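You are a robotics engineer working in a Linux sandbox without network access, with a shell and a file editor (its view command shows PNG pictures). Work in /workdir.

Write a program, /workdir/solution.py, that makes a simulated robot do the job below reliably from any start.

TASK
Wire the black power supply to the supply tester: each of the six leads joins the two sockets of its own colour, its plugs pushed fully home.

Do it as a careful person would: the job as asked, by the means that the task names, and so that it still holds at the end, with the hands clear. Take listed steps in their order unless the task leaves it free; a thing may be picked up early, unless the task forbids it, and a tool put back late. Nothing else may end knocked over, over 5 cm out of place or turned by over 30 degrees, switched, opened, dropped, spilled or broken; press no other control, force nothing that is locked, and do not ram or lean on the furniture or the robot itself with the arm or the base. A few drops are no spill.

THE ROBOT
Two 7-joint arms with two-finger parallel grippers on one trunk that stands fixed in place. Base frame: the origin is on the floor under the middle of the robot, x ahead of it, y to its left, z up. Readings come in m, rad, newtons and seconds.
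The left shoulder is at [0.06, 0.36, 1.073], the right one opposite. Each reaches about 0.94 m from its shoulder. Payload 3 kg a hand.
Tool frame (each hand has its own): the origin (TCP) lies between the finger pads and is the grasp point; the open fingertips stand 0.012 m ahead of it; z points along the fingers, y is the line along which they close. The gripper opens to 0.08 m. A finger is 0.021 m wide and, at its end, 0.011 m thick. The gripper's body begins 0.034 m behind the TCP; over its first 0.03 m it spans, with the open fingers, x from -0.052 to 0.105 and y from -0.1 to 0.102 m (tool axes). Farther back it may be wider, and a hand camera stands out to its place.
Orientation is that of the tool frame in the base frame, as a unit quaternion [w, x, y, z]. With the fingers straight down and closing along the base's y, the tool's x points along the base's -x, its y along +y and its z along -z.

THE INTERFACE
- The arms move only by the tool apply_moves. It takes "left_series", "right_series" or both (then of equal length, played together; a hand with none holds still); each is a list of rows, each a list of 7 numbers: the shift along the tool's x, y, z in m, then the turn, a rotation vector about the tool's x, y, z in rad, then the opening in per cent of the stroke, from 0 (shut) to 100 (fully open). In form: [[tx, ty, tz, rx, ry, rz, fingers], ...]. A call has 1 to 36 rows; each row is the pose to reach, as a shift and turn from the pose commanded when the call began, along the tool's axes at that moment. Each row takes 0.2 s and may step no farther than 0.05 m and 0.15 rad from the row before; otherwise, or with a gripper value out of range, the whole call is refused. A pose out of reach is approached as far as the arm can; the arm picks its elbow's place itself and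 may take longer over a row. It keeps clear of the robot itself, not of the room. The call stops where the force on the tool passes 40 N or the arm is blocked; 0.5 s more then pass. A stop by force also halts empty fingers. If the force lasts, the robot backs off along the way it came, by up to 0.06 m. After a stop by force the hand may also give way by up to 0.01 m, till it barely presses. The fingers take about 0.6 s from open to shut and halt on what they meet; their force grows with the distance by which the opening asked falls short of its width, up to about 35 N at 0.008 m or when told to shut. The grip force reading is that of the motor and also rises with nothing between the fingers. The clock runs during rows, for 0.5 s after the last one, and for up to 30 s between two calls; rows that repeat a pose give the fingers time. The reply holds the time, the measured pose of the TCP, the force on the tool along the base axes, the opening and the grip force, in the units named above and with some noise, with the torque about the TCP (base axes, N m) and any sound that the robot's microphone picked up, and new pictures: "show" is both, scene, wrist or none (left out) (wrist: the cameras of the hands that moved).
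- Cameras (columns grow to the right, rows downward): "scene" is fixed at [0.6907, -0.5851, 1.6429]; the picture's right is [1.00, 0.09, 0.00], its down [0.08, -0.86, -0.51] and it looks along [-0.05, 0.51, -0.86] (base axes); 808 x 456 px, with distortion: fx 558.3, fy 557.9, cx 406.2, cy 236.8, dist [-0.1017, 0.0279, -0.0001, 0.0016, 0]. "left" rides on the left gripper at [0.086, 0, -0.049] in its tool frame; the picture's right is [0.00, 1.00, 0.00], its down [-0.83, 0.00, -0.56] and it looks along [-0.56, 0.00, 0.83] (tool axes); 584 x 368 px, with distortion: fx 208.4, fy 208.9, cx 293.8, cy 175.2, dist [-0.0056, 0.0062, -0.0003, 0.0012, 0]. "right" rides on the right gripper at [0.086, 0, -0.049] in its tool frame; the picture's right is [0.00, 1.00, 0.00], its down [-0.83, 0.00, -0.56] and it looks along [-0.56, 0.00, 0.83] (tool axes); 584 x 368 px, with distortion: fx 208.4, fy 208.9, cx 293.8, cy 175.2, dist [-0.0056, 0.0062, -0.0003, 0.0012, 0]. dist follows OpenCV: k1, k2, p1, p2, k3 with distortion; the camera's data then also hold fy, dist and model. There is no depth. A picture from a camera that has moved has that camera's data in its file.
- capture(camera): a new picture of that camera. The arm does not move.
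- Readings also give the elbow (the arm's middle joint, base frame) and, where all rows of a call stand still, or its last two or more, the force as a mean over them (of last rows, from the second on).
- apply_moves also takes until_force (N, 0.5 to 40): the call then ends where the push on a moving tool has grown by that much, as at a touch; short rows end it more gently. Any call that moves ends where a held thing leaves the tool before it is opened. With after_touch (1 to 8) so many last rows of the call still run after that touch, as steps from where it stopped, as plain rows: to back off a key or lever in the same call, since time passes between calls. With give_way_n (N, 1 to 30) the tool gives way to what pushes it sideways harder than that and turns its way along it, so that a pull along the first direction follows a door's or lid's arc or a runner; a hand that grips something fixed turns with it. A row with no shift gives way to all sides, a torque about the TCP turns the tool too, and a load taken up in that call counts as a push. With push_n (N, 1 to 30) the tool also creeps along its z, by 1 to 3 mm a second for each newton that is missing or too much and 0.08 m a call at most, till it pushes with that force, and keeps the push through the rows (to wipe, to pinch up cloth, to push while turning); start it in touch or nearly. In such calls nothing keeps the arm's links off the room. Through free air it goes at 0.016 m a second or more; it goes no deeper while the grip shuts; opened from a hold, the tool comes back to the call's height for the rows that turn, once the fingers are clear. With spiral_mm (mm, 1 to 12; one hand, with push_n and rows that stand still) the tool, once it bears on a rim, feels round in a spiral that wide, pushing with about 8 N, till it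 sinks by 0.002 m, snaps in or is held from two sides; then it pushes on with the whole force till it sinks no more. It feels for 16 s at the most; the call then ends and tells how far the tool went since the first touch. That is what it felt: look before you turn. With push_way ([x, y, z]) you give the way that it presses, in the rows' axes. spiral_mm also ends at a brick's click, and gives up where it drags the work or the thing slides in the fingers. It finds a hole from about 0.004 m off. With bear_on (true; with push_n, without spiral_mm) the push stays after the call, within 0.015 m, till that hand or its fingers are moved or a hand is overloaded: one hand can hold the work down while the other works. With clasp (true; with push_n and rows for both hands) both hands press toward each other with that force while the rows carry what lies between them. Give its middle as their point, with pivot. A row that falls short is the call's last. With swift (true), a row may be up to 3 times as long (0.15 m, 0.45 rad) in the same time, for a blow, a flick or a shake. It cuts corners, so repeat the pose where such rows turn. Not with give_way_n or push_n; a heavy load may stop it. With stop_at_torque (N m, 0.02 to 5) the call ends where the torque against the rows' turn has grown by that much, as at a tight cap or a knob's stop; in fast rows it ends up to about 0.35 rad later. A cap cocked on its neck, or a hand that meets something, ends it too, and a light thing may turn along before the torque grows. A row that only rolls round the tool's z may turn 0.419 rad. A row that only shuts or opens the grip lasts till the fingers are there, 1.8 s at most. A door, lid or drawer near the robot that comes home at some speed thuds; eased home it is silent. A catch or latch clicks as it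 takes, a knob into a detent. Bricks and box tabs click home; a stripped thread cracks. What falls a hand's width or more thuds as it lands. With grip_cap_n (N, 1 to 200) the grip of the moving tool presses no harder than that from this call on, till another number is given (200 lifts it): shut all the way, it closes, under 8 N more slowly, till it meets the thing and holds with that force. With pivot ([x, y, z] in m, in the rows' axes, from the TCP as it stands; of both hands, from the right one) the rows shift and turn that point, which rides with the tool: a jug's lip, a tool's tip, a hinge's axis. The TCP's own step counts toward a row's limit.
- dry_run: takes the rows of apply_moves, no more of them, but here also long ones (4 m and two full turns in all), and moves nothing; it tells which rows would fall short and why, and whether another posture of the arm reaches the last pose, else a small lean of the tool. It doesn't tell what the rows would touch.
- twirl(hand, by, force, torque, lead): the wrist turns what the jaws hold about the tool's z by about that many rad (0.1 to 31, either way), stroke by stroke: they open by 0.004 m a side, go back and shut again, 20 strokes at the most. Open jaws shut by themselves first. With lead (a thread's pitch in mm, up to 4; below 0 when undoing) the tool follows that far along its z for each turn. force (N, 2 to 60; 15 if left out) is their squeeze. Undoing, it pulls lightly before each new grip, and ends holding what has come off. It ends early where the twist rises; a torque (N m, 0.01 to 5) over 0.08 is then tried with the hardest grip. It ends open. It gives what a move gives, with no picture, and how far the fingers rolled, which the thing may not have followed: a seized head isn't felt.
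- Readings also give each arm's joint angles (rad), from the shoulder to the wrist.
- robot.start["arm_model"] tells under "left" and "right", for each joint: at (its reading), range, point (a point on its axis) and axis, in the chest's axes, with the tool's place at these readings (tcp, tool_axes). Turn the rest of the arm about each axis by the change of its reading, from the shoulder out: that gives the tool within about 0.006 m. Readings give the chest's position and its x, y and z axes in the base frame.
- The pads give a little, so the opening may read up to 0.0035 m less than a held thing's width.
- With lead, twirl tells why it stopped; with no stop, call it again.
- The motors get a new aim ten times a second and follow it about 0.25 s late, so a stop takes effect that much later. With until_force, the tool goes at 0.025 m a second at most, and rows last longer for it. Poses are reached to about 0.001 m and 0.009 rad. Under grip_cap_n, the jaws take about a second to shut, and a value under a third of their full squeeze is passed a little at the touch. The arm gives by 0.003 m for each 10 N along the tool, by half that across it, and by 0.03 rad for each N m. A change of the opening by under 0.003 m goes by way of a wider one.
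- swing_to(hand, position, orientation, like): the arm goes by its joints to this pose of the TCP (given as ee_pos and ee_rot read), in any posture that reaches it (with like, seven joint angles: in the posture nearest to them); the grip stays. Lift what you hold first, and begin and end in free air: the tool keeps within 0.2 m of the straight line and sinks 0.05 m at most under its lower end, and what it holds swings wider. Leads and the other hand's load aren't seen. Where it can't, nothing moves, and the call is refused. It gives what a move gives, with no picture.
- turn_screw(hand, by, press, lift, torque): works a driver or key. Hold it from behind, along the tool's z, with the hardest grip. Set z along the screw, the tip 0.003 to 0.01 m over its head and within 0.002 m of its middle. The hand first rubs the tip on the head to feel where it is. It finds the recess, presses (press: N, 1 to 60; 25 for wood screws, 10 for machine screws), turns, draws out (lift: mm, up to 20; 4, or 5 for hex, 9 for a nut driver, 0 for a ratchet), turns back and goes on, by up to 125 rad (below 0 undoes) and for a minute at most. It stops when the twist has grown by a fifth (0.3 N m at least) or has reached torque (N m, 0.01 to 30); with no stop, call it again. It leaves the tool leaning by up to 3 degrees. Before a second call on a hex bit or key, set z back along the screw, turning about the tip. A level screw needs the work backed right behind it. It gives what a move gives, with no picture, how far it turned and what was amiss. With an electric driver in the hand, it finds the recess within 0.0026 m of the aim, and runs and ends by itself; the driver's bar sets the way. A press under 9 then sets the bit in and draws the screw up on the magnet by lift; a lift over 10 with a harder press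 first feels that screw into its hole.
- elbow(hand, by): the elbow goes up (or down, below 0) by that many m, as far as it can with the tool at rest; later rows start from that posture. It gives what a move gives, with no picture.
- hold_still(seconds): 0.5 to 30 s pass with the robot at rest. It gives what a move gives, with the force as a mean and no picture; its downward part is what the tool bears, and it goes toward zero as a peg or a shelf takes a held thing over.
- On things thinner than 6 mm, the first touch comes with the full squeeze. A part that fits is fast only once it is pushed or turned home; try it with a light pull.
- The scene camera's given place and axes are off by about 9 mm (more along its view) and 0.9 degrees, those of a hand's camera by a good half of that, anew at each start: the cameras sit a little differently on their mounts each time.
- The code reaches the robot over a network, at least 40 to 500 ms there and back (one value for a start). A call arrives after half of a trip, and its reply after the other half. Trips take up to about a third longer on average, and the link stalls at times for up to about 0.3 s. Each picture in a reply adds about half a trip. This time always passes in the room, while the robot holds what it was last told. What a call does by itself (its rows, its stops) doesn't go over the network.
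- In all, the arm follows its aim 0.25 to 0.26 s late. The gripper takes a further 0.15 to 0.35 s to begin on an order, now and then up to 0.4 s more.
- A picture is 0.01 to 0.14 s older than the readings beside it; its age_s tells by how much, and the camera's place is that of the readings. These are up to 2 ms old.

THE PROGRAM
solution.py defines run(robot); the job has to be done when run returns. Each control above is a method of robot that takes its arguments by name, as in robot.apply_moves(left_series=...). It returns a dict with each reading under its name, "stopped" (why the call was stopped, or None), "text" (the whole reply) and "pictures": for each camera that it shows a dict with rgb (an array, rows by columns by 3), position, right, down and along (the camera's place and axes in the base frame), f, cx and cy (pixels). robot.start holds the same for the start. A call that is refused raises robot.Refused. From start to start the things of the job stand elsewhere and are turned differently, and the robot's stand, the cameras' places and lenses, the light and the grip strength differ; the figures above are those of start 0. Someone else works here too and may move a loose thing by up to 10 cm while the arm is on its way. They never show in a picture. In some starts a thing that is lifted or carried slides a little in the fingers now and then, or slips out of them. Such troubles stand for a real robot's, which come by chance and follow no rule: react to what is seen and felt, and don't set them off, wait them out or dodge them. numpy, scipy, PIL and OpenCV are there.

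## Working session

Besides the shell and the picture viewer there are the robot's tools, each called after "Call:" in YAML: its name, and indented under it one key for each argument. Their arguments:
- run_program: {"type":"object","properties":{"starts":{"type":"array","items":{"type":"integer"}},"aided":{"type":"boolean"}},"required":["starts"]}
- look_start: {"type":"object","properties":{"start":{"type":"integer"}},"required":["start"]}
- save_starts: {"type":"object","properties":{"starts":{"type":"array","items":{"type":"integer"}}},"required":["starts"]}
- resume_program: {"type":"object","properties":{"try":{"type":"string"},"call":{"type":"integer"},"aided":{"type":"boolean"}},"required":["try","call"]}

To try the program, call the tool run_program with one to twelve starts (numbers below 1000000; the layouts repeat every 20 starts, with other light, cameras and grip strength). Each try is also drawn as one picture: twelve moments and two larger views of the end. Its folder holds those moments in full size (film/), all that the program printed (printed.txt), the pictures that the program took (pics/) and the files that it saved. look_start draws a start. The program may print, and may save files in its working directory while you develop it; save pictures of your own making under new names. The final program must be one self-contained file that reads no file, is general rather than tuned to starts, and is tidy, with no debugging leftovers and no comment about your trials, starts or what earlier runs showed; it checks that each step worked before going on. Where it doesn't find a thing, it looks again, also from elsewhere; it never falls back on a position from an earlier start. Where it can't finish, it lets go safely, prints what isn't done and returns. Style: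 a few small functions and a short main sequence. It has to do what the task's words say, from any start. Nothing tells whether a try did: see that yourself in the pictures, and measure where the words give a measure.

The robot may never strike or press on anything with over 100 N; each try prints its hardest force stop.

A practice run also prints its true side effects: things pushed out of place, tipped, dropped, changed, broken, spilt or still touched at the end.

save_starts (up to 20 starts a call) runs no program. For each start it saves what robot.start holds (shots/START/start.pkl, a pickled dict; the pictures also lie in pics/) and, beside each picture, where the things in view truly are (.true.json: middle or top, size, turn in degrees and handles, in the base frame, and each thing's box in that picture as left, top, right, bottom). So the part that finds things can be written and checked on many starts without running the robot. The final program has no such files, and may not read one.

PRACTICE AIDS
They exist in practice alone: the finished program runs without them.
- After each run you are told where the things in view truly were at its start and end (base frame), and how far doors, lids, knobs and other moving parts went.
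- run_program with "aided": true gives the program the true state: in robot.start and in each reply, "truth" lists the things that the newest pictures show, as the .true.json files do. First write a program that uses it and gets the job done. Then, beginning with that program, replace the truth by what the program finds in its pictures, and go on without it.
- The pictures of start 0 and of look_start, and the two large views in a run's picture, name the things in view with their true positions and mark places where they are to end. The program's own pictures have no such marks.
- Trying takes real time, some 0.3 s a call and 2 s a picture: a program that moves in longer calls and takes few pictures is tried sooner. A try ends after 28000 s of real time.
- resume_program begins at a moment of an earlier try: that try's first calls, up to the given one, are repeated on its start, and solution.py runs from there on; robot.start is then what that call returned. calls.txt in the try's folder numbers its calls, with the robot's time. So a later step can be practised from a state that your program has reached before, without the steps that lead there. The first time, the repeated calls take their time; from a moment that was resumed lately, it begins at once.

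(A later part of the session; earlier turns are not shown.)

View /workdir/v/a.png

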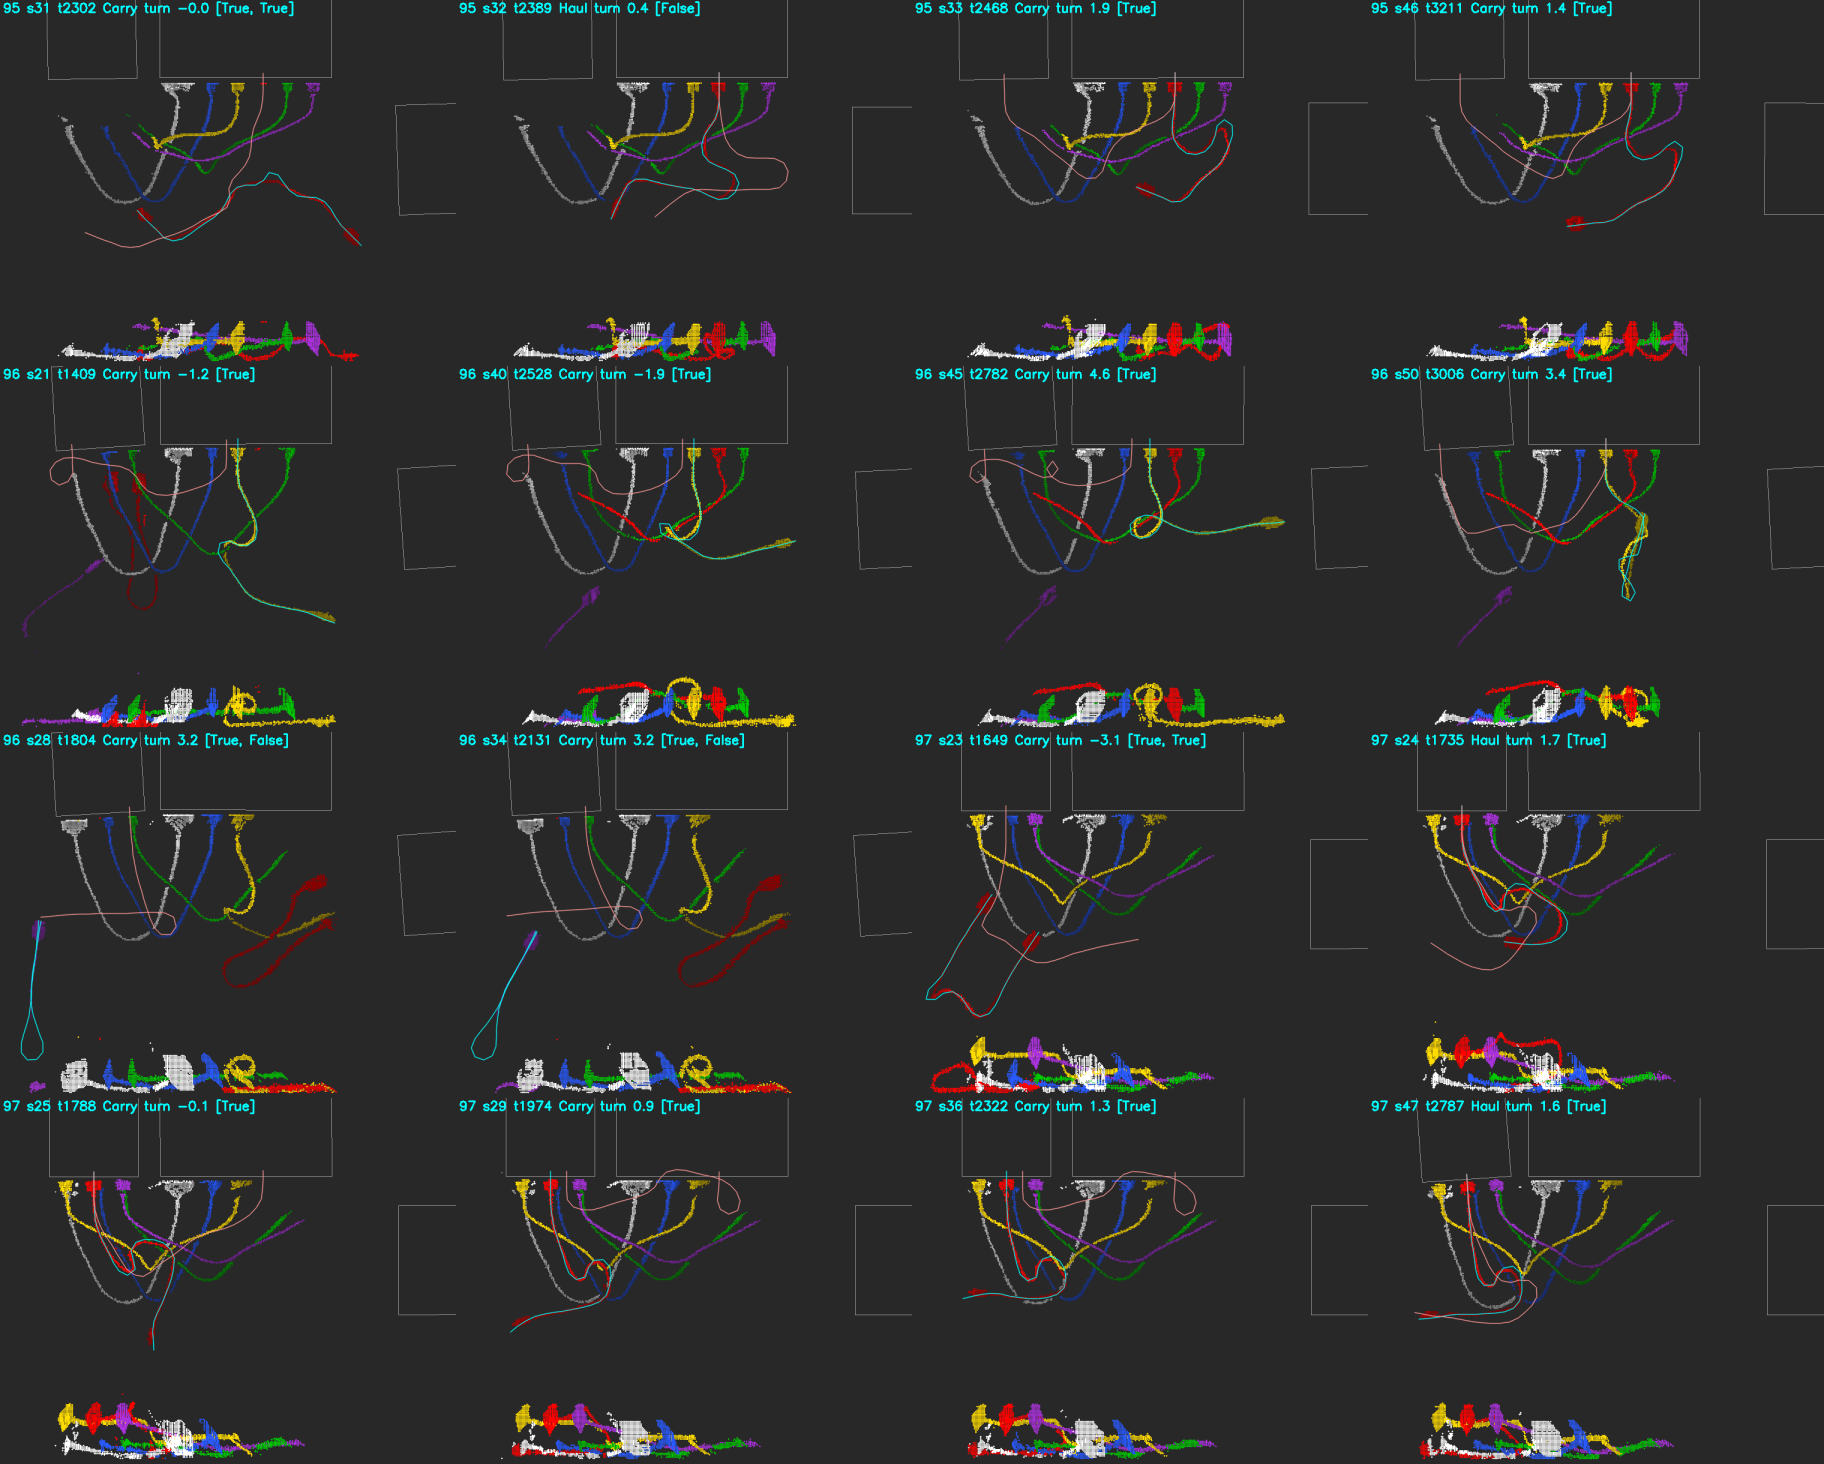

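```bash
cd /workdir; wc -l src/*; cat src/j_plan.py
```

```text
   136 src/a_head.py
   142 src/b_arm.py
   160 src/c_view.py
   108 src/d_panel.py
   100 src/e_plug.py
   330 src/f_bench.py
   146 src/g_crew.py
   174 src/h_lead.py
    75 src/i_grasp.py
   256 src/j_plan.py
   325 src/k_steps.py
  1952 total
# ---------------------------------------------------------------- choosing the next move

Carry = collections.namedtuple("Carry", "cost end device grip detour shape")
Haul = collections.namedtuple("Haul", "cost end k opening route shape")
Hoist = collections.namedtuple("Hoist", Haul._fields)
TOLL, HOOKED = 0.08, 0.2  # the cost of one more haul, and of pulling at a lead that is caught under another
DETOURS = np.linspace(-0.28, -0.1, 7)[:, None] + 1j * np.linspace(-0.2, 0.32, 14)  # places that a carry may go by
HEADWAY = np.linspace(0, 1, Rod.STEPS + 1)
ARC = ((0, 0), (0.005, 0.05), (0.04, 0.13), (0.1, 0.19), (0.14, 0.225), (0.14, 0.3))  # ahead and up, till a lead hangs from its fold
BACK_ARC = ((0, 0), (0, 0.045), (-0.06, 0.1), (-0.05, 0.2), (0, 0.3))  # the same for a lead that has to come out from under a loop


def carry_ways(bench, nodes, socket, vias):
    """The places and turns that the plug at the head of each row of nodes goes through to a socket, by way of a place."""
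    approach = bench.flat(carry(socket, ((-0.1, 0, 0), (NOSE - Rod.LINK, 0, 0))))
    corners = np.c_[nodes[:, 1], vias, np.tile(approach, (len(vias), 1))]
    lengths = np.c_[0 * vias.real, np.cumsum(np.abs(np.diff(corners)) + 0.01, 1)]
    turn = heading_of(bench.local(socket)) - np.angle(nodes[:, 0] - nodes[:, 1])
    ways = np.array([np.interp(HEADWAY * length[-1], length, row) for length, row in zip(lengths, corners)])
    return ways, turn[:, None] * np.minimum(1, HEADWAY * lengths[:, 3:] / lengths[:, 2:3])


def foresee_carries(lead, end, socket, shapes, vias):
    """The cost of carrying an end's plug from each of the shapes to a socket, and the shape that it leaves."""
    ways, turns = carry_ways(lead.bench, lead.along(end, shapes), socket, vias)
    history = lead.rod.drag(shapes, np.full(len(vias), lead.node(end, 2)), ways, turns, np.full(len(vias), 0.1), let_go=False)
    cost = 0.06 * (np.abs(np.diff(ways)).sum(1) - np.abs(ways[:, -1] - ways[:, 0])) + lead.wear(history, end)
    return cost + sum(lead.hardship(twin, history[-1]) for twin in lead.ends if twin is not end), history[-1]


def carry_options(crew, lead, tried):
    """For each plug that can be picked up where it lies, the best ways to each free socket of its colour."""
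    bench, options = lead.bench, []
    free = [end for end in lead.ends if end.plug is not None and not end.covered[:9].any()]
    for end, device in itertools.product(free, bench.missing(lead.colour)):
        grips, socket = plug_grips(lead.scene, lead.colour, end.plug), bench.socket(device, lead.colour)
        tries = sum(distance(end.plug, other) < 0.022 for other in tried)
        grips = sorted(grips[tries:] + grips[:tries], key=lambda grip: round(grip.cost, 1))
        grips = (grip for grip in grips if crew.plan(carry_route(bench, end.plug, socket, grip.tilt)))
        for grip in itertools.islice(grips, 1):
            vias = DETOURS if len(lead.ends) == 2 else np.array([[bench.flat(carry(socket, (-0.1, 0, 0)))]])
            shapes = np.tile(lead.rod.shape, (vias.size, 1))
            costs, outcomes = averaged(functools.partial(foresee_carries, lead, end, socket), shapes, vias.ravel())
            ways = carry_ways(bench, lead.along(end, shapes), socket, vias.ravel())[0]
            costs += HOOKED * (lead.read(lead.cover_gap, ways).min(1) < 0.012)
            costs = ndimage.gaussian_filter(costs.reshape(vias.shape), 0.5, mode="nearest").ravel()
            costs += grip.cost * 0.87 ** len(tried) + lead.curl(end, device) + 0.1 * tries ** 2
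            for n in np.argsort(costs)[:20:3]:
                detour = detour_pose(bench, end.plug, socket, vias.flat[n], grip.tilt)
                options.append(Carry(costs[n], end, device, grip, detour, outcomes[n * len(Rod.GUESSES)]))
    return sorted(options, key=lambda option: option.cost)


def detour_pose(bench, plug, socket, via, tilt):
    plug, goal = bench.local(plug), bench.flat(carry(socket, (-0.1, 0, 0)))
    done, left = abs(via - complex(*plug[:2, 3])) + 0.01, abs(goal - via) + 0.01
    return bench.frame @ level((via.real, via.imag, CARRY), heading_of(plug) * left / (done + left)) @ lean(tilt)


def find_holds(lead):
    """The pinches on a lead's cable, as (cost, end, point of its trail, tool, opening)."""
    return [(cost, end, k, tool, opening) for end in lead.ends for k in range(7, len(end.trail) - 2) if k <= SHORT or k % 2
            for cost, tool, opening in sorted(itertools.islice(cable_holds(lead.scene, end, k), 6), key=lambda hold: hold[0])[:4]]


class Hauls:
    """A search for where to take a lead by a hold on its cable; stuck names the ends that cannot be picked up."""

    def __init__(self, crew, lead, holds, stuck, tried):
        self.lead, self.holds, self.stuck, self.tried, bench = lead, holds, stuck, tried, lead.bench
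        costs, ends, ks, tools, _ = zip(*self.holds)
        self.ks, self.tools = np.array(ks), np.array(tools)
        self.spots, self.reach = bench.flat(self.tools[:, :3, 3]), Reach(crew.arms, self.tools)
        self.nodes = np.array([lead.node(end, k) for end, k in zip(ends, ks)])
        self.headings = np.array([heading_of(bench.local(tool @ lean(0))) for tool in tools])
        fingers = grid((-0.008, 0.008), (-0.012, 0.012), (FINGER_TIP,))
        self.hands = np.array([carry(bench.local(tool), np.r_[lead.UNDERSIDE, fingers]) - (*bench.local(tool)[:2, 3], tip_height(bench, tool) - 0.004)
                               for tool in tools])
        self.tolls = TOLL + np.array(costs) + sum(0.12 * ramp(np.abs(self.spots - bench.flat(other[:3, 3])), 0.01, 0.04) for other in tried)
        self.plugs = np.array([bench.flat(end.trail[2]) for end in ends])
        self.twins = np.array([lead.along(end, lead.rod.shape)[-2] for end in ends])

    def allowed(self, holds, goals, turns):
        """Which hauls stay over the bench, within the wrist's range and within the tether of a seated end."""
        lead = self.lead
        fine = (lead.scene.inland(goals) > 0.01) & (goals.real < -0.05) & (goals.imag > -0.27) & self.reach.found[holds]
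        for socket in lead.bench.seated(lead.colour):
            fine &= np.abs(goals - lead.bench.flat(carry(socket, (-0.06, 0, 0)))) < LEAD - self.ks[holds] * STEP - 0.095
        return fine & (np.abs(turns) < 2.2) & (np.abs(self.headings[holds] + turns) < 2.0)

    def arrivals(self, holds, goals, turns):
        """The tool's poses at the ends of hauls."""
        tools = self.tools[holds]
        tools[:, :3, :3] = Rotation.from_rotvec(np.outer(turns, (0, 0, 1))).as_matrix() @ tools[:, :3, :3]
        tools[:, :2, 3] = carry(self.lead.bench.frame, np.c_[goals.real, goals.imag, 0 * turns])[:, :2]
        return tools

    def foresee(self, holds, goals, turns):
        """For each haul its own cost, the cost of the plugs' last places, its height and the shape it leaves."""
        lead, spots = self.lead, self.spots[holds, None]
        ways, angles = spots + HEADWAY * (goals[:, None] - spots), HEADWAY * turns[:, None]
        borne = ways + (self.plugs[holds, None] - spots) * np.exp(1j * angles) * (self.ks[holds, None] <= SHORT)
        lifts = np.maximum(0.012, lead.read(lead.fence, np.c_[ways, borne][:, 2:]).max(1) + 0.006)
        nearest = np.abs(borne - self.twins[holds, None]).min(1)
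        lifts = np.maximum(lifts, 0.03 * (nearest < np.minimum(0.03, np.abs(borne[:, 0] - self.twins[holds]) - 0.005)))
        history = lead.rod.drag(np.tile(lead.rod.shape, (len(holds), 1)), self.nodes[holds], ways, angles, lifts, let_go=True)
        before, after = (lead.rod.nodes(history[step]) for step in (Rod.STEPS - 1, -1))
        cost = self.tolls[holds] + 0.04 * np.abs(goals - spots[:, 0]) + 0.01 * turns ** 2 + 0.5 * lifts + lead.wear(history)
        cost += np.abs(after - before).max(1) + 0.2 * ramp(np.abs(history[Rod.STEPS - 1] @ Rod.BENDS.T - lead.rod.rests[0]).max(1), 0.8, 0.3)
        cost += 0.2 * lead.cramped(goals, np.exp(1j * turns), self.hands[holds]) + 0.04 * ramp(lead.read(lead.gap, goals), 0.01, 0.03)
        cost += 3 * HOOKED * (lead.read(lead.cover_gap, ways[:, 1:]).min(1) < 0.008)
        cost += HOOKED * ramp(np.where(self.caught(holds), lead.read(lead.cover_gap, after), 1).min(1), 0.006, 0.02)
        return cost, np.transpose([self.hardship(end, history[-1]) for end in lead.ends]), lifts, history[-1]

    def caught(self, holds):
        """For each hold, the nodes that lie beyond a place where another lead passes over this one."""
        covered = np.zeros(Rod.LINKS + 1, int)
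        for end in self.lead.ends:
            covered[self.lead.node(end, np.flatnonzero(end.covered)).astype(int)] = 1
        count, held = np.cumsum(covered), self.nodes[holds, None].astype(int)
        return np.where(Rod.NODES > held, count > count[held], count - covered < count[held])

    def hardship(self, end, shapes):
        """A plug's hardship, raised wherever it has been tried in vain."""
        lead = self.lead
        nodes = lead.along(end, shapes)
        cost = lead.hardship(end, shapes) + sum(0.03 * ramp(np.abs(nodes[:, 0] - lead.bench.flat(other[:3, 3])), 0.01, 0.03) for other in self.tried)
        moved = np.abs(nodes - lead.along(end, lead.rod.shape))[:, (0, 3)].max(1)
        wanted = min(0.04 + 0.01 * len(self.tried), 0.1)
        return 2 * (cost + 0.15 * (end.first in self.stuck) * ramp(moved, 0.4 * wanted, wanted))

    def search(self):
        """Hauls tried at random, then again and again near the best: rows of hold, x, y and turn."""
        random, found = np.random.default_rng(len(self.tried)), []
        rows = random.uniform((0, -0.3, -0.27, -2.2), (len(self.holds), -0.05, 0.36, 2.2), (6000, 4))
        rows[::2, 1:3] = (self.spots[rows[::2, 0].astype(int), None].view(float) + random.normal(0, 0.06, (3000, 2)))
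        rows[::2, 3] *= 0.4
        for count, blur in ((600, 1), (240, 0.7), (200, 0.4), (160, 0)):
            rows = rows[self.allowed(*self.unpack(rows))][:3 * count // 2]
            rows = rows[self.reach.onward(rows[:, 0].astype(int), self.arrivals(*self.unpack(rows)))][:count]
            costs, hardships = averaged(self.foresee, *self.unpack(rows))[:2]
            found.append((rows, costs + hardships.min(1) + 0.15 * hardships.max(1) * (len(self.lead.ends) - 1)))
            rows, costs = map(np.concatenate, zip(*found))
            best = rows[self.distinct(rows, np.argsort(costs), 45)]
            rows = np.tile(best[:20], (40, 1))
            rows += blur * random.normal(0, (1.5, 0.025, 0.025, 0.3), rows.shape)
            rows[:, 0] = np.clip(rows[:, 0], 0, len(self.holds) - 1)
        return best

    def unpack(self, rows):
        return rows[:, 0].astype(int), rows[:, 1] + 1j * rows[:, 2], rows[:, 3]

    def distinct(self, rows, order, count):
        """The first rows in an order that differ from each other."""
        keys = np.round(np.c_[rows[:, 0].astype(int), rows[:, 1:] / (0.03, 0.03, 0.4)])[order]
        return order[np.sort(np.unique(keys, axis=0, return_index=True)[1])[:count]]

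    def options(self):
        """The most promising hauls, each costed with the carry that is to follow it."""
        lead, options = self.lead, []
        hauls, vias = self.unpack(self.search()), np.array([-0.1 - 0.08j, -0.24 - 0.05j, -0.12 + 0.15j, -0.24 + 0.2j])
        costs, hardships, lifts, shapes = averaged(self.foresee, *hauls)
        outcomes = lead.rod.nodes(shapes).reshape(len(costs), len(Rod.GUESSES), -1)
        costs += np.abs(outcomes - outcomes[:, :1]).max((1, 2))
        for n, end in enumerate(lead.ends if len(lead.ends) == 2 else ()):
            rows = np.tile(shapes, (len(vias), 1)), np.repeat(vias, len(shapes))
            later = [lead.curl(end, device) + foresee_carries(lead, end, lead.bench.socket(device, lead.colour), *rows)[0] for device in DEVICES]
            hardships[:, n] += np.reshape(later, (-1, len(costs), len(Rod.GUESSES))).min(0).mean(1)
        for hold, last, cost, lift, shape in zip(hauls[0], self.arrivals(*hauls), costs + hardships.min(1), lifts, shapes[::len(Rod.GUESSES)]):
            _, end, k, tool, opening = self.holds[hold]
            route = [shift(z=max(0.0, lift - tip_height(lead.bench, point))) @ point for point in (tool, last)]
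            options.append(Haul(cost, end, k, opening, [tool, *route, shift(z=0.003 - tip_height(lead.bench, last)) @ last], shape))
        return options


def unhindered(lead, haul):
    """Whether the hand stays clear of everything on a haul."""
    scene, bench, own = lead.scene, lead.bench, lead.scene.own(lead.colour)
    sweep = path(*haul.route[1:3], 0.02, 0.3) + [shift(z=0.008) @ haul.route[-1]]
    return all(bench.clearance(tool, 0.016) > 0.004 and scene.leeway(tool, ~own, firm=True).min() > FINGER_THICK
               and not scene.crushes(tool, own) for tool in sweep)


def leads_on(crew, lead, haul):
    """Whether an arm could carry a plug to its socket from where a haul leaves it."""
    bench = lead.bench
    for end, device in itertools.product(lead.ends, bench.missing(lead.colour)):
        nose, neck = lead.along(end, haul.shape)[:2]
        plug = bench.frame @ level((nose.real, nose.imag, THICK / 2), np.angle(nose - neck)) @ shift(-NOSE)
        if crew.plan(carry_route(bench, plug, bench.socket(device, lead.colour), 30)):
            return True
    return False


def berths(lead, avoided):
    """Where a lead that hangs from its fold is best laid down, as (cost, pose of the fold facing the plugs, shape)."""
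    headings = np.r_[0, np.cumsum(0.9 * Rod.KINK)] * lead.rod.sense
    shape = np.r_[0, 0, headings - headings[-1] / 2 + lead.rod.sense * 1.5 * np.pi]
    rows = grid(np.linspace(-0.3, -0.16, 8), np.linspace(-0.25, 0.37, 32), np.linspace(-1.8, 1.8, 19))
    noses = rows[:, :2] @ (1, 1j) - np.exp(1j * rows[:, 2]) * lead.rod.nodes(shape)[Rod.LINKS // 2:][:2].mean()
    shapes = np.c_[noses.real, noses.imag, shape[2:] + rows[:, 2:]]
    nodes = lead.rod.nodes(shapes)
    costs = sum(lead.hardship(end, shapes) for end in lead.ends) / 2 + 0.3 * ramp(lead.read(lead.gap, nodes), 0.002, 0.03).mean(1)
    costs += 0.15 * ramp(lead.read(lead.gap, nodes[:, Rod.IN_PLUG | np.roll(Rod.IN_PLUG, 4) | np.roll(Rod.IN_PLUG, -4)]).min(1), 0.004, 0.02)
    costs += 0.45 * ramp(lead.read(avoided, nodes).min(1), 0.005, 0.04) + 0.5 * ramp(lead.scene.inland(nodes).min(1), -0.02, 0.01)
    costs += ramp(lead.scene.inland(nodes[:, Rod.IN_PLUG]).min(1), 0.03, 0.07) + (lead.read(lead.roofs[2], nodes) > 0.03).any(1)
    return [(costs[n], lead.bench.frame @ level((*rows[n, :2], 0), rows[n, 2]), shapes[n]) for n in np.argsort(costs)[:120:6]]


def hoists(lead):
    """Hauls that lift a lead by the tip of its fold right off the others and lay it down flat, the cheapest first."""
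    scene, bench, nodes, options = lead.scene, lead.bench, lead.rod.nodes(lead.rod.shape), []
    sooner = [k for k, colour in enumerate(COLOURS[:COLOURS.index(lead.colour)]) if bench.missing(colour)]
    goals = berths(lead, scene.gaps(scene.relief(np.isin(scene.colours, sooner)) >= 0))
    tip, shoulders = nodes[[15, 16]].mean(), nodes[[10, 21]].mean()
    start = bench.frame @ level((tip.real, tip.imag, 0), np.angle(shoulders - tip))
    rise = ARC if all(bench.missing(colour) for colour in lead.covering) else BACK_ARC
    for end, k in itertools.product(lead.ends, (31, 30, 29)):
        for (cost, tool, opening), (crowding, goal, shape) in itertools.product(itertools.islice(cable_holds(scene, end, k), 3), goals):
            route = [base @ shift(ahead, 0, up) @ between(start, tool) for base, arc in ((start, rise), (goal, ARC[::-1])) for ahead, up in arc]
            route[-1] = shift(z=0.003 - tip_height(bench, route[-1])) @ route[-1]
            if all(bench.clearance(point, 0.035) > 0.004 for point in route):
                options.append(Hoist(cost + crowding + 0.02 * (31 - k), end, k, opening, route, shape))
    return sorted(options, key=lambda option: option.cost)[:90:3]


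def clearings(lead, over, hoisted):
    """The hoists that take loose leads off a lead; two that are hooked together only part once a socket holds one."""
    others = [Lead(lead.scene, colour) for colour in over if hoisted[colour] < 3]
    others = [other for other in others if lead.colour not in other.covering or len(lead.ends) == 1]
    note("COVERED", lead.colour, lead.covering, over, [other.colour for other in others])
    return (hoist for other in others for hoist in hoists(other) if hoist.cost < 0.85 and unhindered(other, hoist))


def moves(crew, lead, tried):
    """The moves that would bring a lead nearer to home, the most promising first."""
    over = [colour for colour in COLOURS if colour in lead.covering and not lead.bench.seated(colour) and lead.scene.own(colour).sum() > 300]
    yield from clearings(lead, over, crew.hoisted)
    carries = carry_options(crew, lead, tried)
    toll = TOLL + 0.02 * len(tried)
    yield from (option for option in carries if option.cost < toll + 0.05)
    carries, last_resorts = [option for option in carries if option.cost >= toll + 0.05], []
    holds, stuck = find_holds(lead), {True, False} - {option.end.first for option in carries}
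    search = holds and Hauls(crew, lead, holds, stuck, tried)
    hauls = search.options() if search and search.reach.found.any() else []
    if len(lead.ends) == 2 and not over and len(tried) > 1 + 3 * crew.hoisted[lead.colour]:
        hauls += [hoist._replace(cost=hoist.cost + 0.25) for hoist in hoists(lead)]
    for option in sorted(carries + [haul._replace(cost=haul.cost + toll - TOLL) for haul in hauls], key=lambda option: option.cost):
        if isinstance(option, Carry):
            yield option
        elif unhindered(lead, option):
            if leads_on(crew, lead, option):
                yield option
            else:
                last_resorts.append(option)
    yield from last_resorts
```

```bash
cd /workdir; cat src/k_steps.py
```

```text
# ---------------------------------------------------------------- steps

def survey(crew, middle):
    """Look at the bench from all round a spot on it, and bring what is known up to date."""
    bench = crew.bench
    for y, size in sorted(grid(np.arange(-0.1, 0.21, 0.05), (1, 0.7)), key=lambda tour: abs(tour[0] - middle) - 0.2 * tour[1]):
        poses = [bench.frame @ shift(x, y + size * side, 0.2) @ lean(tilt) for x, side, tilt in TOUR]
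        arm = crew.approach(poses)
        if arm:
            break
    else:
        raise Setback("no arm can look over the bench")
    views = [arm.look(goal) for goal in poses]
    note("SURVEY", middle, y, size, arm.side)
    for view in views[2:4]:
        bench.find_tray(view)
    for device in DEVICES:
        if any(bench.track(view, device) for view in views[1:3]):
            bench.check_seated(views, device)
    crew.scene = Scene(bench, views)
    crew.whereabouts = {colour: crew.scene.whereabouts(colour) for colour in COLOURS}
    return crew.scene


def pinch(arm, tool, opening, tolerance):
    """Lower the fingers to within a tolerance of a grasp and shut them; returns the width."""
    arm.opening = opening
    over = shift(z=0.022) @ tool
    arm.go(raised(over, arm.aim[2, 3]), rest=1)
    arm.go(over, until_force=5)
    arm.settle(over)
    goal = shift(z=-0.022) @ arm.aim
    free = arm.move(goal, stride=0.003, until_force=7)
    short = arm.pose[2, 3] - tool[2, 3]
    note("pinch", opening, free, vector_of(between(tool, arm.pose))[:3], arm.pose[2, 3], arm.reading("ft_force"))
    if short > tolerance:
        raise Setback("the fingers came down on something")
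    if not free:
        arm.go(shift(z=max(0.0, short - 0.002)) @ goal)
    return arm.grip(0)


def release(arm, margin, *way_out):
    arm.grip(float(arm.reading("width")) + 2 * margin)
    arm.move(*way_out)


def let_go(arm, bench):
    """Open the fingers a little, rise off the bench, and open them wide so that no cable stays between them."""
    release(arm, 0.005, shift(z=0.02) @ arm.aim)
    arm.grip(max(arm.opening, 0.035))
    arm.move(raised(arm.aim, bench.height + SAFE))


def lower(arm, tool):
    """Bring what the fingers hold down to a pose of the tool, as far as it goes freely."""
    if not arm.move(tool, until_force=4):
        arm.move(shift(z=tool[2, 3] - arm.aim[2, 3]) @ arm.aim, until_force=4)


def tug(tried):
    """The pull (N) at which to give up moving a lead: little at first, as it may be caught on one that is home."""
    return min(2.4 + 0.2 * len(tried), 4.5)


def haul(crew, move, tried):
    """Move a lead by its cable; tells whether an arm could reach it."""
    bench, (_, end, k, opening, route, _) = crew.bench, move
    arm = crew.approach([raised(route[0], bench.height + CARRY)] + route)
    if not arm:
        return False
    note("HOIST" if isinstance(move, Hoist) else "HAUL", end.colour, k, move.cost, vector_of(bench.local(route[0] @ lean(0)))[[0, 1, 5]].round(3), "to", vector_of(bench.local(route[-1] @ lean(0)))[[0, 1, 5]].round(3), "lift", tip_height(bench, route[2]))
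    plan_note(move)
    tried.append(pose(end.trail[k]))
    crew.hoisted[end.colour] += isinstance(move, Hoist)
    view = arm.look()
    if sample(np.uint8(grown(view.mask(end.colour), 4)), view.project(end.trail[k - 1:k + 2])).sum() < 2:
        raise Setback(f"the {end.colour} cable is no longer where it was")
    width = pinch(arm, route[0], opening, 0.007)
    note("  width", width)
    if not 0.001 < width < 0.0075:
        let_go(arm, bench)
        raise Setback(f"the fingers missed the {end.colour} cable")
    free = arm.move(*route[1:-1], until_force=tug(tried))
    note("  hauled", free, arm.reading("ft_force"), arm.reading("width"))
    lower(arm, route[-1] if free else shift(z=route[-1][2, 3] - arm.aim[2, 3]) @ arm.aim)
    let_go(arm, bench)
    return True


def dodge(arm, tool, grip):
    """Take a plug by its upper half, slide it away from a cable beside it and take it lower down; returns the width."""
    width = pinch(arm, shift(z=0.006) @ tool, grip.opening, 0.004)
    arm.go(arm.aim @ shift(y=grip.dodge), until_force=3)
    arm.grip(width + 0.005)
    arm.move(shift(z=-0.006) @ arm.aim, stride=0.003, until_force=5)
    note("DODGE", width, arm.pose[2, 3] - tool[2, 3])
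    return arm.grip(0)


def unsettle(arm, colour, width, side):
    """Help a badly grasped plug to lie flat: topple one that stands on edge, set aside one that rides on a cable."""
    note("TOPPLE", side, width)
    if width > WIDTH[colour]:
        arm.move(*(shift(z=z) @ arm.aim @ shift(y=y * side) for y, z in ((0, 0.012), (0.022, 0.012), (0.022, 0.002))), until_force=2.5)
    elif -0.002 < width - THICK < 0.0005:
        arm.grip(0.03)
        arm.move(shift(z=0.013) @ arm.aim, shift(z=0.016) @ arm.aim @ shift(y=0.028 * side), until_force=4)


def pick(arm, bench, end, grip, tried):
    """Take hold of a plug from above it; returns the plug's pose in the hand."""
    colour = end.colour
    plugs = [plug for plug, _ in bench.loose_plugs(arm.look(), colour)]
    plug = min(plugs, key=lambda other: distance(other, end.plug), default=None)
    if plug is None or distance(plug, end.plug) > 0.007 or abs(heading_of(between(end.plug, plug))) > 0.25:
        raise Setback(f"the {colour} plug is not where it was")
    tool = plug @ grip_on(grip.tilt) @ grip.aside
    width = dodge(arm, tool, grip) if grip.dodge else pinch(arm, tool, grip.opening, 0.008)
    note("  width", width, WIDTH[colour], bench.flat(arm.reading("elbow")).real)
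    if not -0.003 < width - WIDTH[colour] < 0.0005:
        unsettle(arm, colour, width, (-1) ** len(tried))
        let_go(arm, bench)
        raise Setback(f"the fingers closed to {width:.4f} m on the {colour} plug")
    held = between(arm.pose, plug)
    return shift(held[0, 3], 0, held[2, 3]) @ np.linalg.inv(lean(grip.tilt))


def check_hold(view, colour, held, tolerance):
    """The plug's pose in the hand; the picture overrules the grasp where they differ by over the tolerance."""
    if abs(view.width - WIDTH[colour]) > 0.004:
        raise Setback(f"the {colour} plug slipped out of the fingers")
    plug, share = fit_plug(view, colour, view.tool @ held, (0.003, 0.001, 0.003, 0.01, 0.08, 0.02), reaches=(12, 6, 3, 2))
    change = vector_of(between(view.tool @ held, plug))
    note("hold", share, (change[:3] * 1000).round(1), np.degrees(change[3:]).round(1), truth_error(colour, view.tool @ held))
    if share < 0.25:
        raise Setback(f"the {colour} plug sits askew in the fingers")
    slide = change[:3] * (1, 0, 1) + (0, 0, 0.0015)
    return held @ pose(slide) if share > 0.5 and np.linalg.norm(slide) > tolerance else held


def push(arm, socket, colour, goals, **search):
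    """Push along a socket's axis while the tool goes through the goals."""
    way = socket[:3, 0] @ arm.aim[:3, :3]
    arm.move(*goals, rest=3, push_n=(24 if colour == "white" else 18) + 6 * ("spiral_mm" not in search), push_way=way.tolist(), **search)


def rock(arm, socket, colour, held):
    """Push on a plug that has wedged at a slant while the hand rocks about its front; tells whether it latched."""
    for pitch, yaw, rise in ROCKING:
        front = level((arm.pose @ held)[:3, 3], heading_of(socket))
        push(arm, socket, colour, [shift(z=rise) @ front @ pose(turn=(0, -pitch, yaw)) @ between(front, arm.aim)], stride=0.002)
        note("rocked", arm.heard("snap"), (pitch, yaw, rise), vector_of(between(socket, arm.pose @ held)), arm.reading("ft_force") @ socket[:3, :3])
        if arm.heard("snap"):
            arm.relax()
            return True
    return False


def push_home(arm, socket, colour, held, search):
    """Set the plug before its socket, feel for the opening and push; tells whether it latched."""
    ready = socket @ shift(-NOSE - 0.004) @ np.linalg.inv(held)
    over = pose(-0.004 * socket[:3, 0]) @ ready
    arm.go(raised(over, arm.aim[2, 3]), over, until_force=6)
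    arm.go(ready)
    arm.settle(ready)
    note("ready", vector_of(between(socket, arm.pose @ held)), arm.reading("ft_force"))
    push(arm, socket, colour, [arm.aim], spiral_mm=search)
    note("pushed", arm.heard("snap"), vector_of(between(socket, arm.pose @ held)), arm.reading("ft_force") @ socket[:3, :3])
    return arm.heard("snap") or between(socket, arm.pose @ held)[0, 3] > -0.0078 and rock(arm, socket, colour, held)


def leave(arm, bench, socket):
    release(arm, 0.003, raised(pose(-0.008 * socket[:3, 0]) @ arm.aim, bench.height + SAFE))


def plug_in(arm, bench, device, colour, held):
    """Carry a held plug to its socket, push it home and let go."""
    for tolerance, search in ((0.004, 4), (0.002, 6)):
        sighting = sighting_pose(bench, bench.socket(device, colour))
        view = arm.look(raised(arm.aim, bench.height + CARRY), sighting, until_force=5)
        note("sight", arm.reading("ft_force"), arm.reading("width"))
        held = check_hold(view, colour, held, tolerance)
        if not bench.track(view, device):
            raise Setback(f"the {device}'s sockets cannot be made out")
        socket = bench.socket(device, colour)
        if push_home(arm, socket, colour, held, search):
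            bench.panels[device] = bench.panels[device] @ shift(between(socket, arm.pose @ held)[0, 3])
            bench.filled.add((device, colour))
            return leave(arm, bench, socket)
        arm.go(pose(-0.025 * socket[:3, 0]) @ arm.aim, stride=0.013)
    raise Setback(f"the {colour} plug does not latch in the {device}")


@contextlib.contextmanager
def holding(arm, bench, colour, held, refuge):
    """If anything goes wrong meanwhile, lay the plug in the hand down at a refuge on the bench."""
    try:
        yield
    except TROUBLE:
        tool = shift(z=0.001) @ refuge @ np.linalg.inv(held)
        if arm.reading("width") > WIDTH[colour] - 0.004:
            arm.move(*(raised(point, bench.height + CARRY) for point in (arm.aim, tool)), until_force=6)
            lower(arm, tool)
        let_go(arm, bench)
        raise


def connect(crew, move, tried):
    """Pick up a plug and plug it in; tells whether an arm could reach it."""
    bench, (_, end, device, grip, detour, _) = crew.bench, move
    arm = crew.approach(carry_route(bench, end.plug, bench.socket(device, end.colour), grip.tilt, [detour]))
    if not arm:
        return False
    note("PICK", end.colour, device, move.cost, vector_of(bench.local(end.plug))[[0, 1, 5]].round(3), grip.tilt, grip.cost, "via", bench.local(detour)[:2, 3].round(3))
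    plan_note(move)
    tried.append(end.plug)
    held = pick(arm, bench, end, grip, tried)
    with holding(arm, bench, end.colour, held, end.plug):
        arm.go(raised(arm.aim, bench.height + CARRY), detour, until_force=tug(tried) + 0.5)
        plug_in(arm, bench, device, end.colour, held)
    return True


def straighten(crew, device, colour, skew, draw):
    """Rock a cocked plug home, or draw it out and plug it in anew; tells whether a hand could get at it."""
    bench, socket = crew.bench, crew.bench.socket(device, colour)
    plug = socket @ shift(-0.002, np.clip(skew / 2, -0.005, 0.005))
    grips = [grip for grip in plug_grips(crew.scene, colour, plug) if grip.cost < 1 and not grip.dodge]
    grip = min(grips, key=lambda grip: grip.cost, default=None)
    arm = grip and crew.approach(carry_route(bench, plug, socket, grip.tilt))
    note("RESEAT", device, colour, skew, draw, bool(grip), bool(arm))
    if not arm:
        return False
    held = np.linalg.inv(grip_on(grip.tilt))
    width = pinch(arm, plug @ grip_on(grip.tilt) @ grip.aside, grip.opening, 0.004)
    arm.go(pose(-between(socket, arm.pose @ held)[1, 3] * socket[:3, 1]) @ arm.aim)
    if draw:
        arm.move(pose(-0.014 * socket[:3, 0]) @ arm.aim, stride=0.004, rest=1)
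    note("  RESEAT", width, arm.heard("pop"), arm.reading("ft_force"), vector_of(between(socket, arm.pose @ held)))
    if arm.heard("pop"):
        bench.filled.remove((device, colour))
        with holding(arm, bench, colour, held, shift(z=bench.height + THICK / 2 - socket[2, 3]) @ socket @ shift(-0.07)):
            arm.go(pose(-0.012 * socket[:3, 0]) @ arm.aim)
            plug_in(arm, bench, device, colour, held)
    else:
        turns = np.sign(skew) * np.array([0, 0.07, -0.04, 0.07, 0])
        push(arm, socket, colour, [socket @ level((0, 0, 0), turn) @ between(socket, arm.aim) for turn in turns], stride=0.002)
        note("  RESEAT pushed", arm.reading("ft_force"), vector_of(between(socket, arm.pose @ held)))
        arm.relax()
        leave(arm, bench, socket)
    return True


def inspect(crew, repairs):
    """Look along both panels and set right the plugs that a tug at their leads has cocked."""
    for middle in (0.2, -0.03):
        for _ in range(5):
            try:
                scene = survey(crew, middle)
                skews = {place: scene.skew(*place) for place in sorted(crew.bench.filled) if repairs[place] < 3}
                note("SKEWS", {place[0][0] + place[1][0]: round(float(skew) * 1000, 1) for place, skew in skews.items()})
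                for place in (place for place in skews if abs(skews[place]) > 0.004):
                    repairs[place] += 1
                    if straighten(crew, *place, skews[place], repairs[place] > 1):
                        break
                else:
                    break
            except TROUBLE as setback:
                recover(crew, setback)


def recover(crew, setback):
    note("SETBACK", setback, "" if isinstance(setback, Setback) else _tb.format_exc()[-500:])
    print(f"Trying again: {setback}.")
    crew.withdraw()


def advance(crew, colour, tried, setbacks):
    """Look at a lead; plug in one of its ends, or else bring it to where one can be picked up."""
    for _ in range(2):
        middle = crew.whereabouts.get(colour, 0.25)
        scene = survey(crew, 0.6 * middle + 0.08 * np.sin(2 * setbacks))
        if abs(crew.whereabouts[colour] - middle) < 0.12:
            break
    lead = Lead(scene, colour)
    note("ENDS", colour, [(end.first, end.plug is not None, seen_from(crew.bench.frame, end.trail[0])[:2].round(3).tolist(), "".join(".#"[int(c)] for c in end.covered)) for end in lead.ends])
    for move in moves(crew, lead, tried):
        if move.cost > 0.9 + 0.4 * setbacks:
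            raise Setback(f"no good way shows to get at the {colour} lead")
        if (connect if isinstance(move, Carry) else haul)(crew, move, tried):
            crew.whereabouts[move.end.colour] = np.median(lead.rod.nodes(move.shape).imag)
            return
    raise Setback(f"no arm can get at the {colour} lead")


def wire(crew, colours, attempts, tried):
    """Work on leads in their order until they are in; one that takes many attempts has to wait for the others."""
    setbacks = 0
    while setbacks < 16 and crew.patient and (waiting := [colour for colour in colours if crew.bench.missing(colour) and attempts[colour] < 36]):
        colour = min(waiting, key=lambda colour: (colour in UPPER, attempts[colour] // 12))
        attempts[colour] += 1
        try:
            advance(crew, colour, tried[colour], setbacks)
            setbacks = 0
        except TROUBLE as setback:
            recover(crew, setback)
            setbacks += 1


def run(robot):
    try:
        crew = Crew(robot)
    except Setback as setback:
        return print(f"Nothing is wired: {setback}.")
    attempts, repairs, tried = collections.Counter(), collections.Counter(), collections.defaultdict(list)
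    for colours in (LOWER, COLOURS, COLOURS, COLOURS):
        if crew.patient and any(crew.bench.missing(colour) for colour in colours):
            wire(crew, colours, attempts, tried)
            inspect(crew, repairs)
    crew.withdraw()
    note("DONE", len(crew.bench.filled), [(colour, crew.bench.missing(colour)) for colour in COLOURS if crew.bench.missing(colour)])
    for colour in COLOURS:
        for device in crew.bench.missing(colour):
            print(f"Not done: the {colour} lead is not plugged into the {device}.")
```

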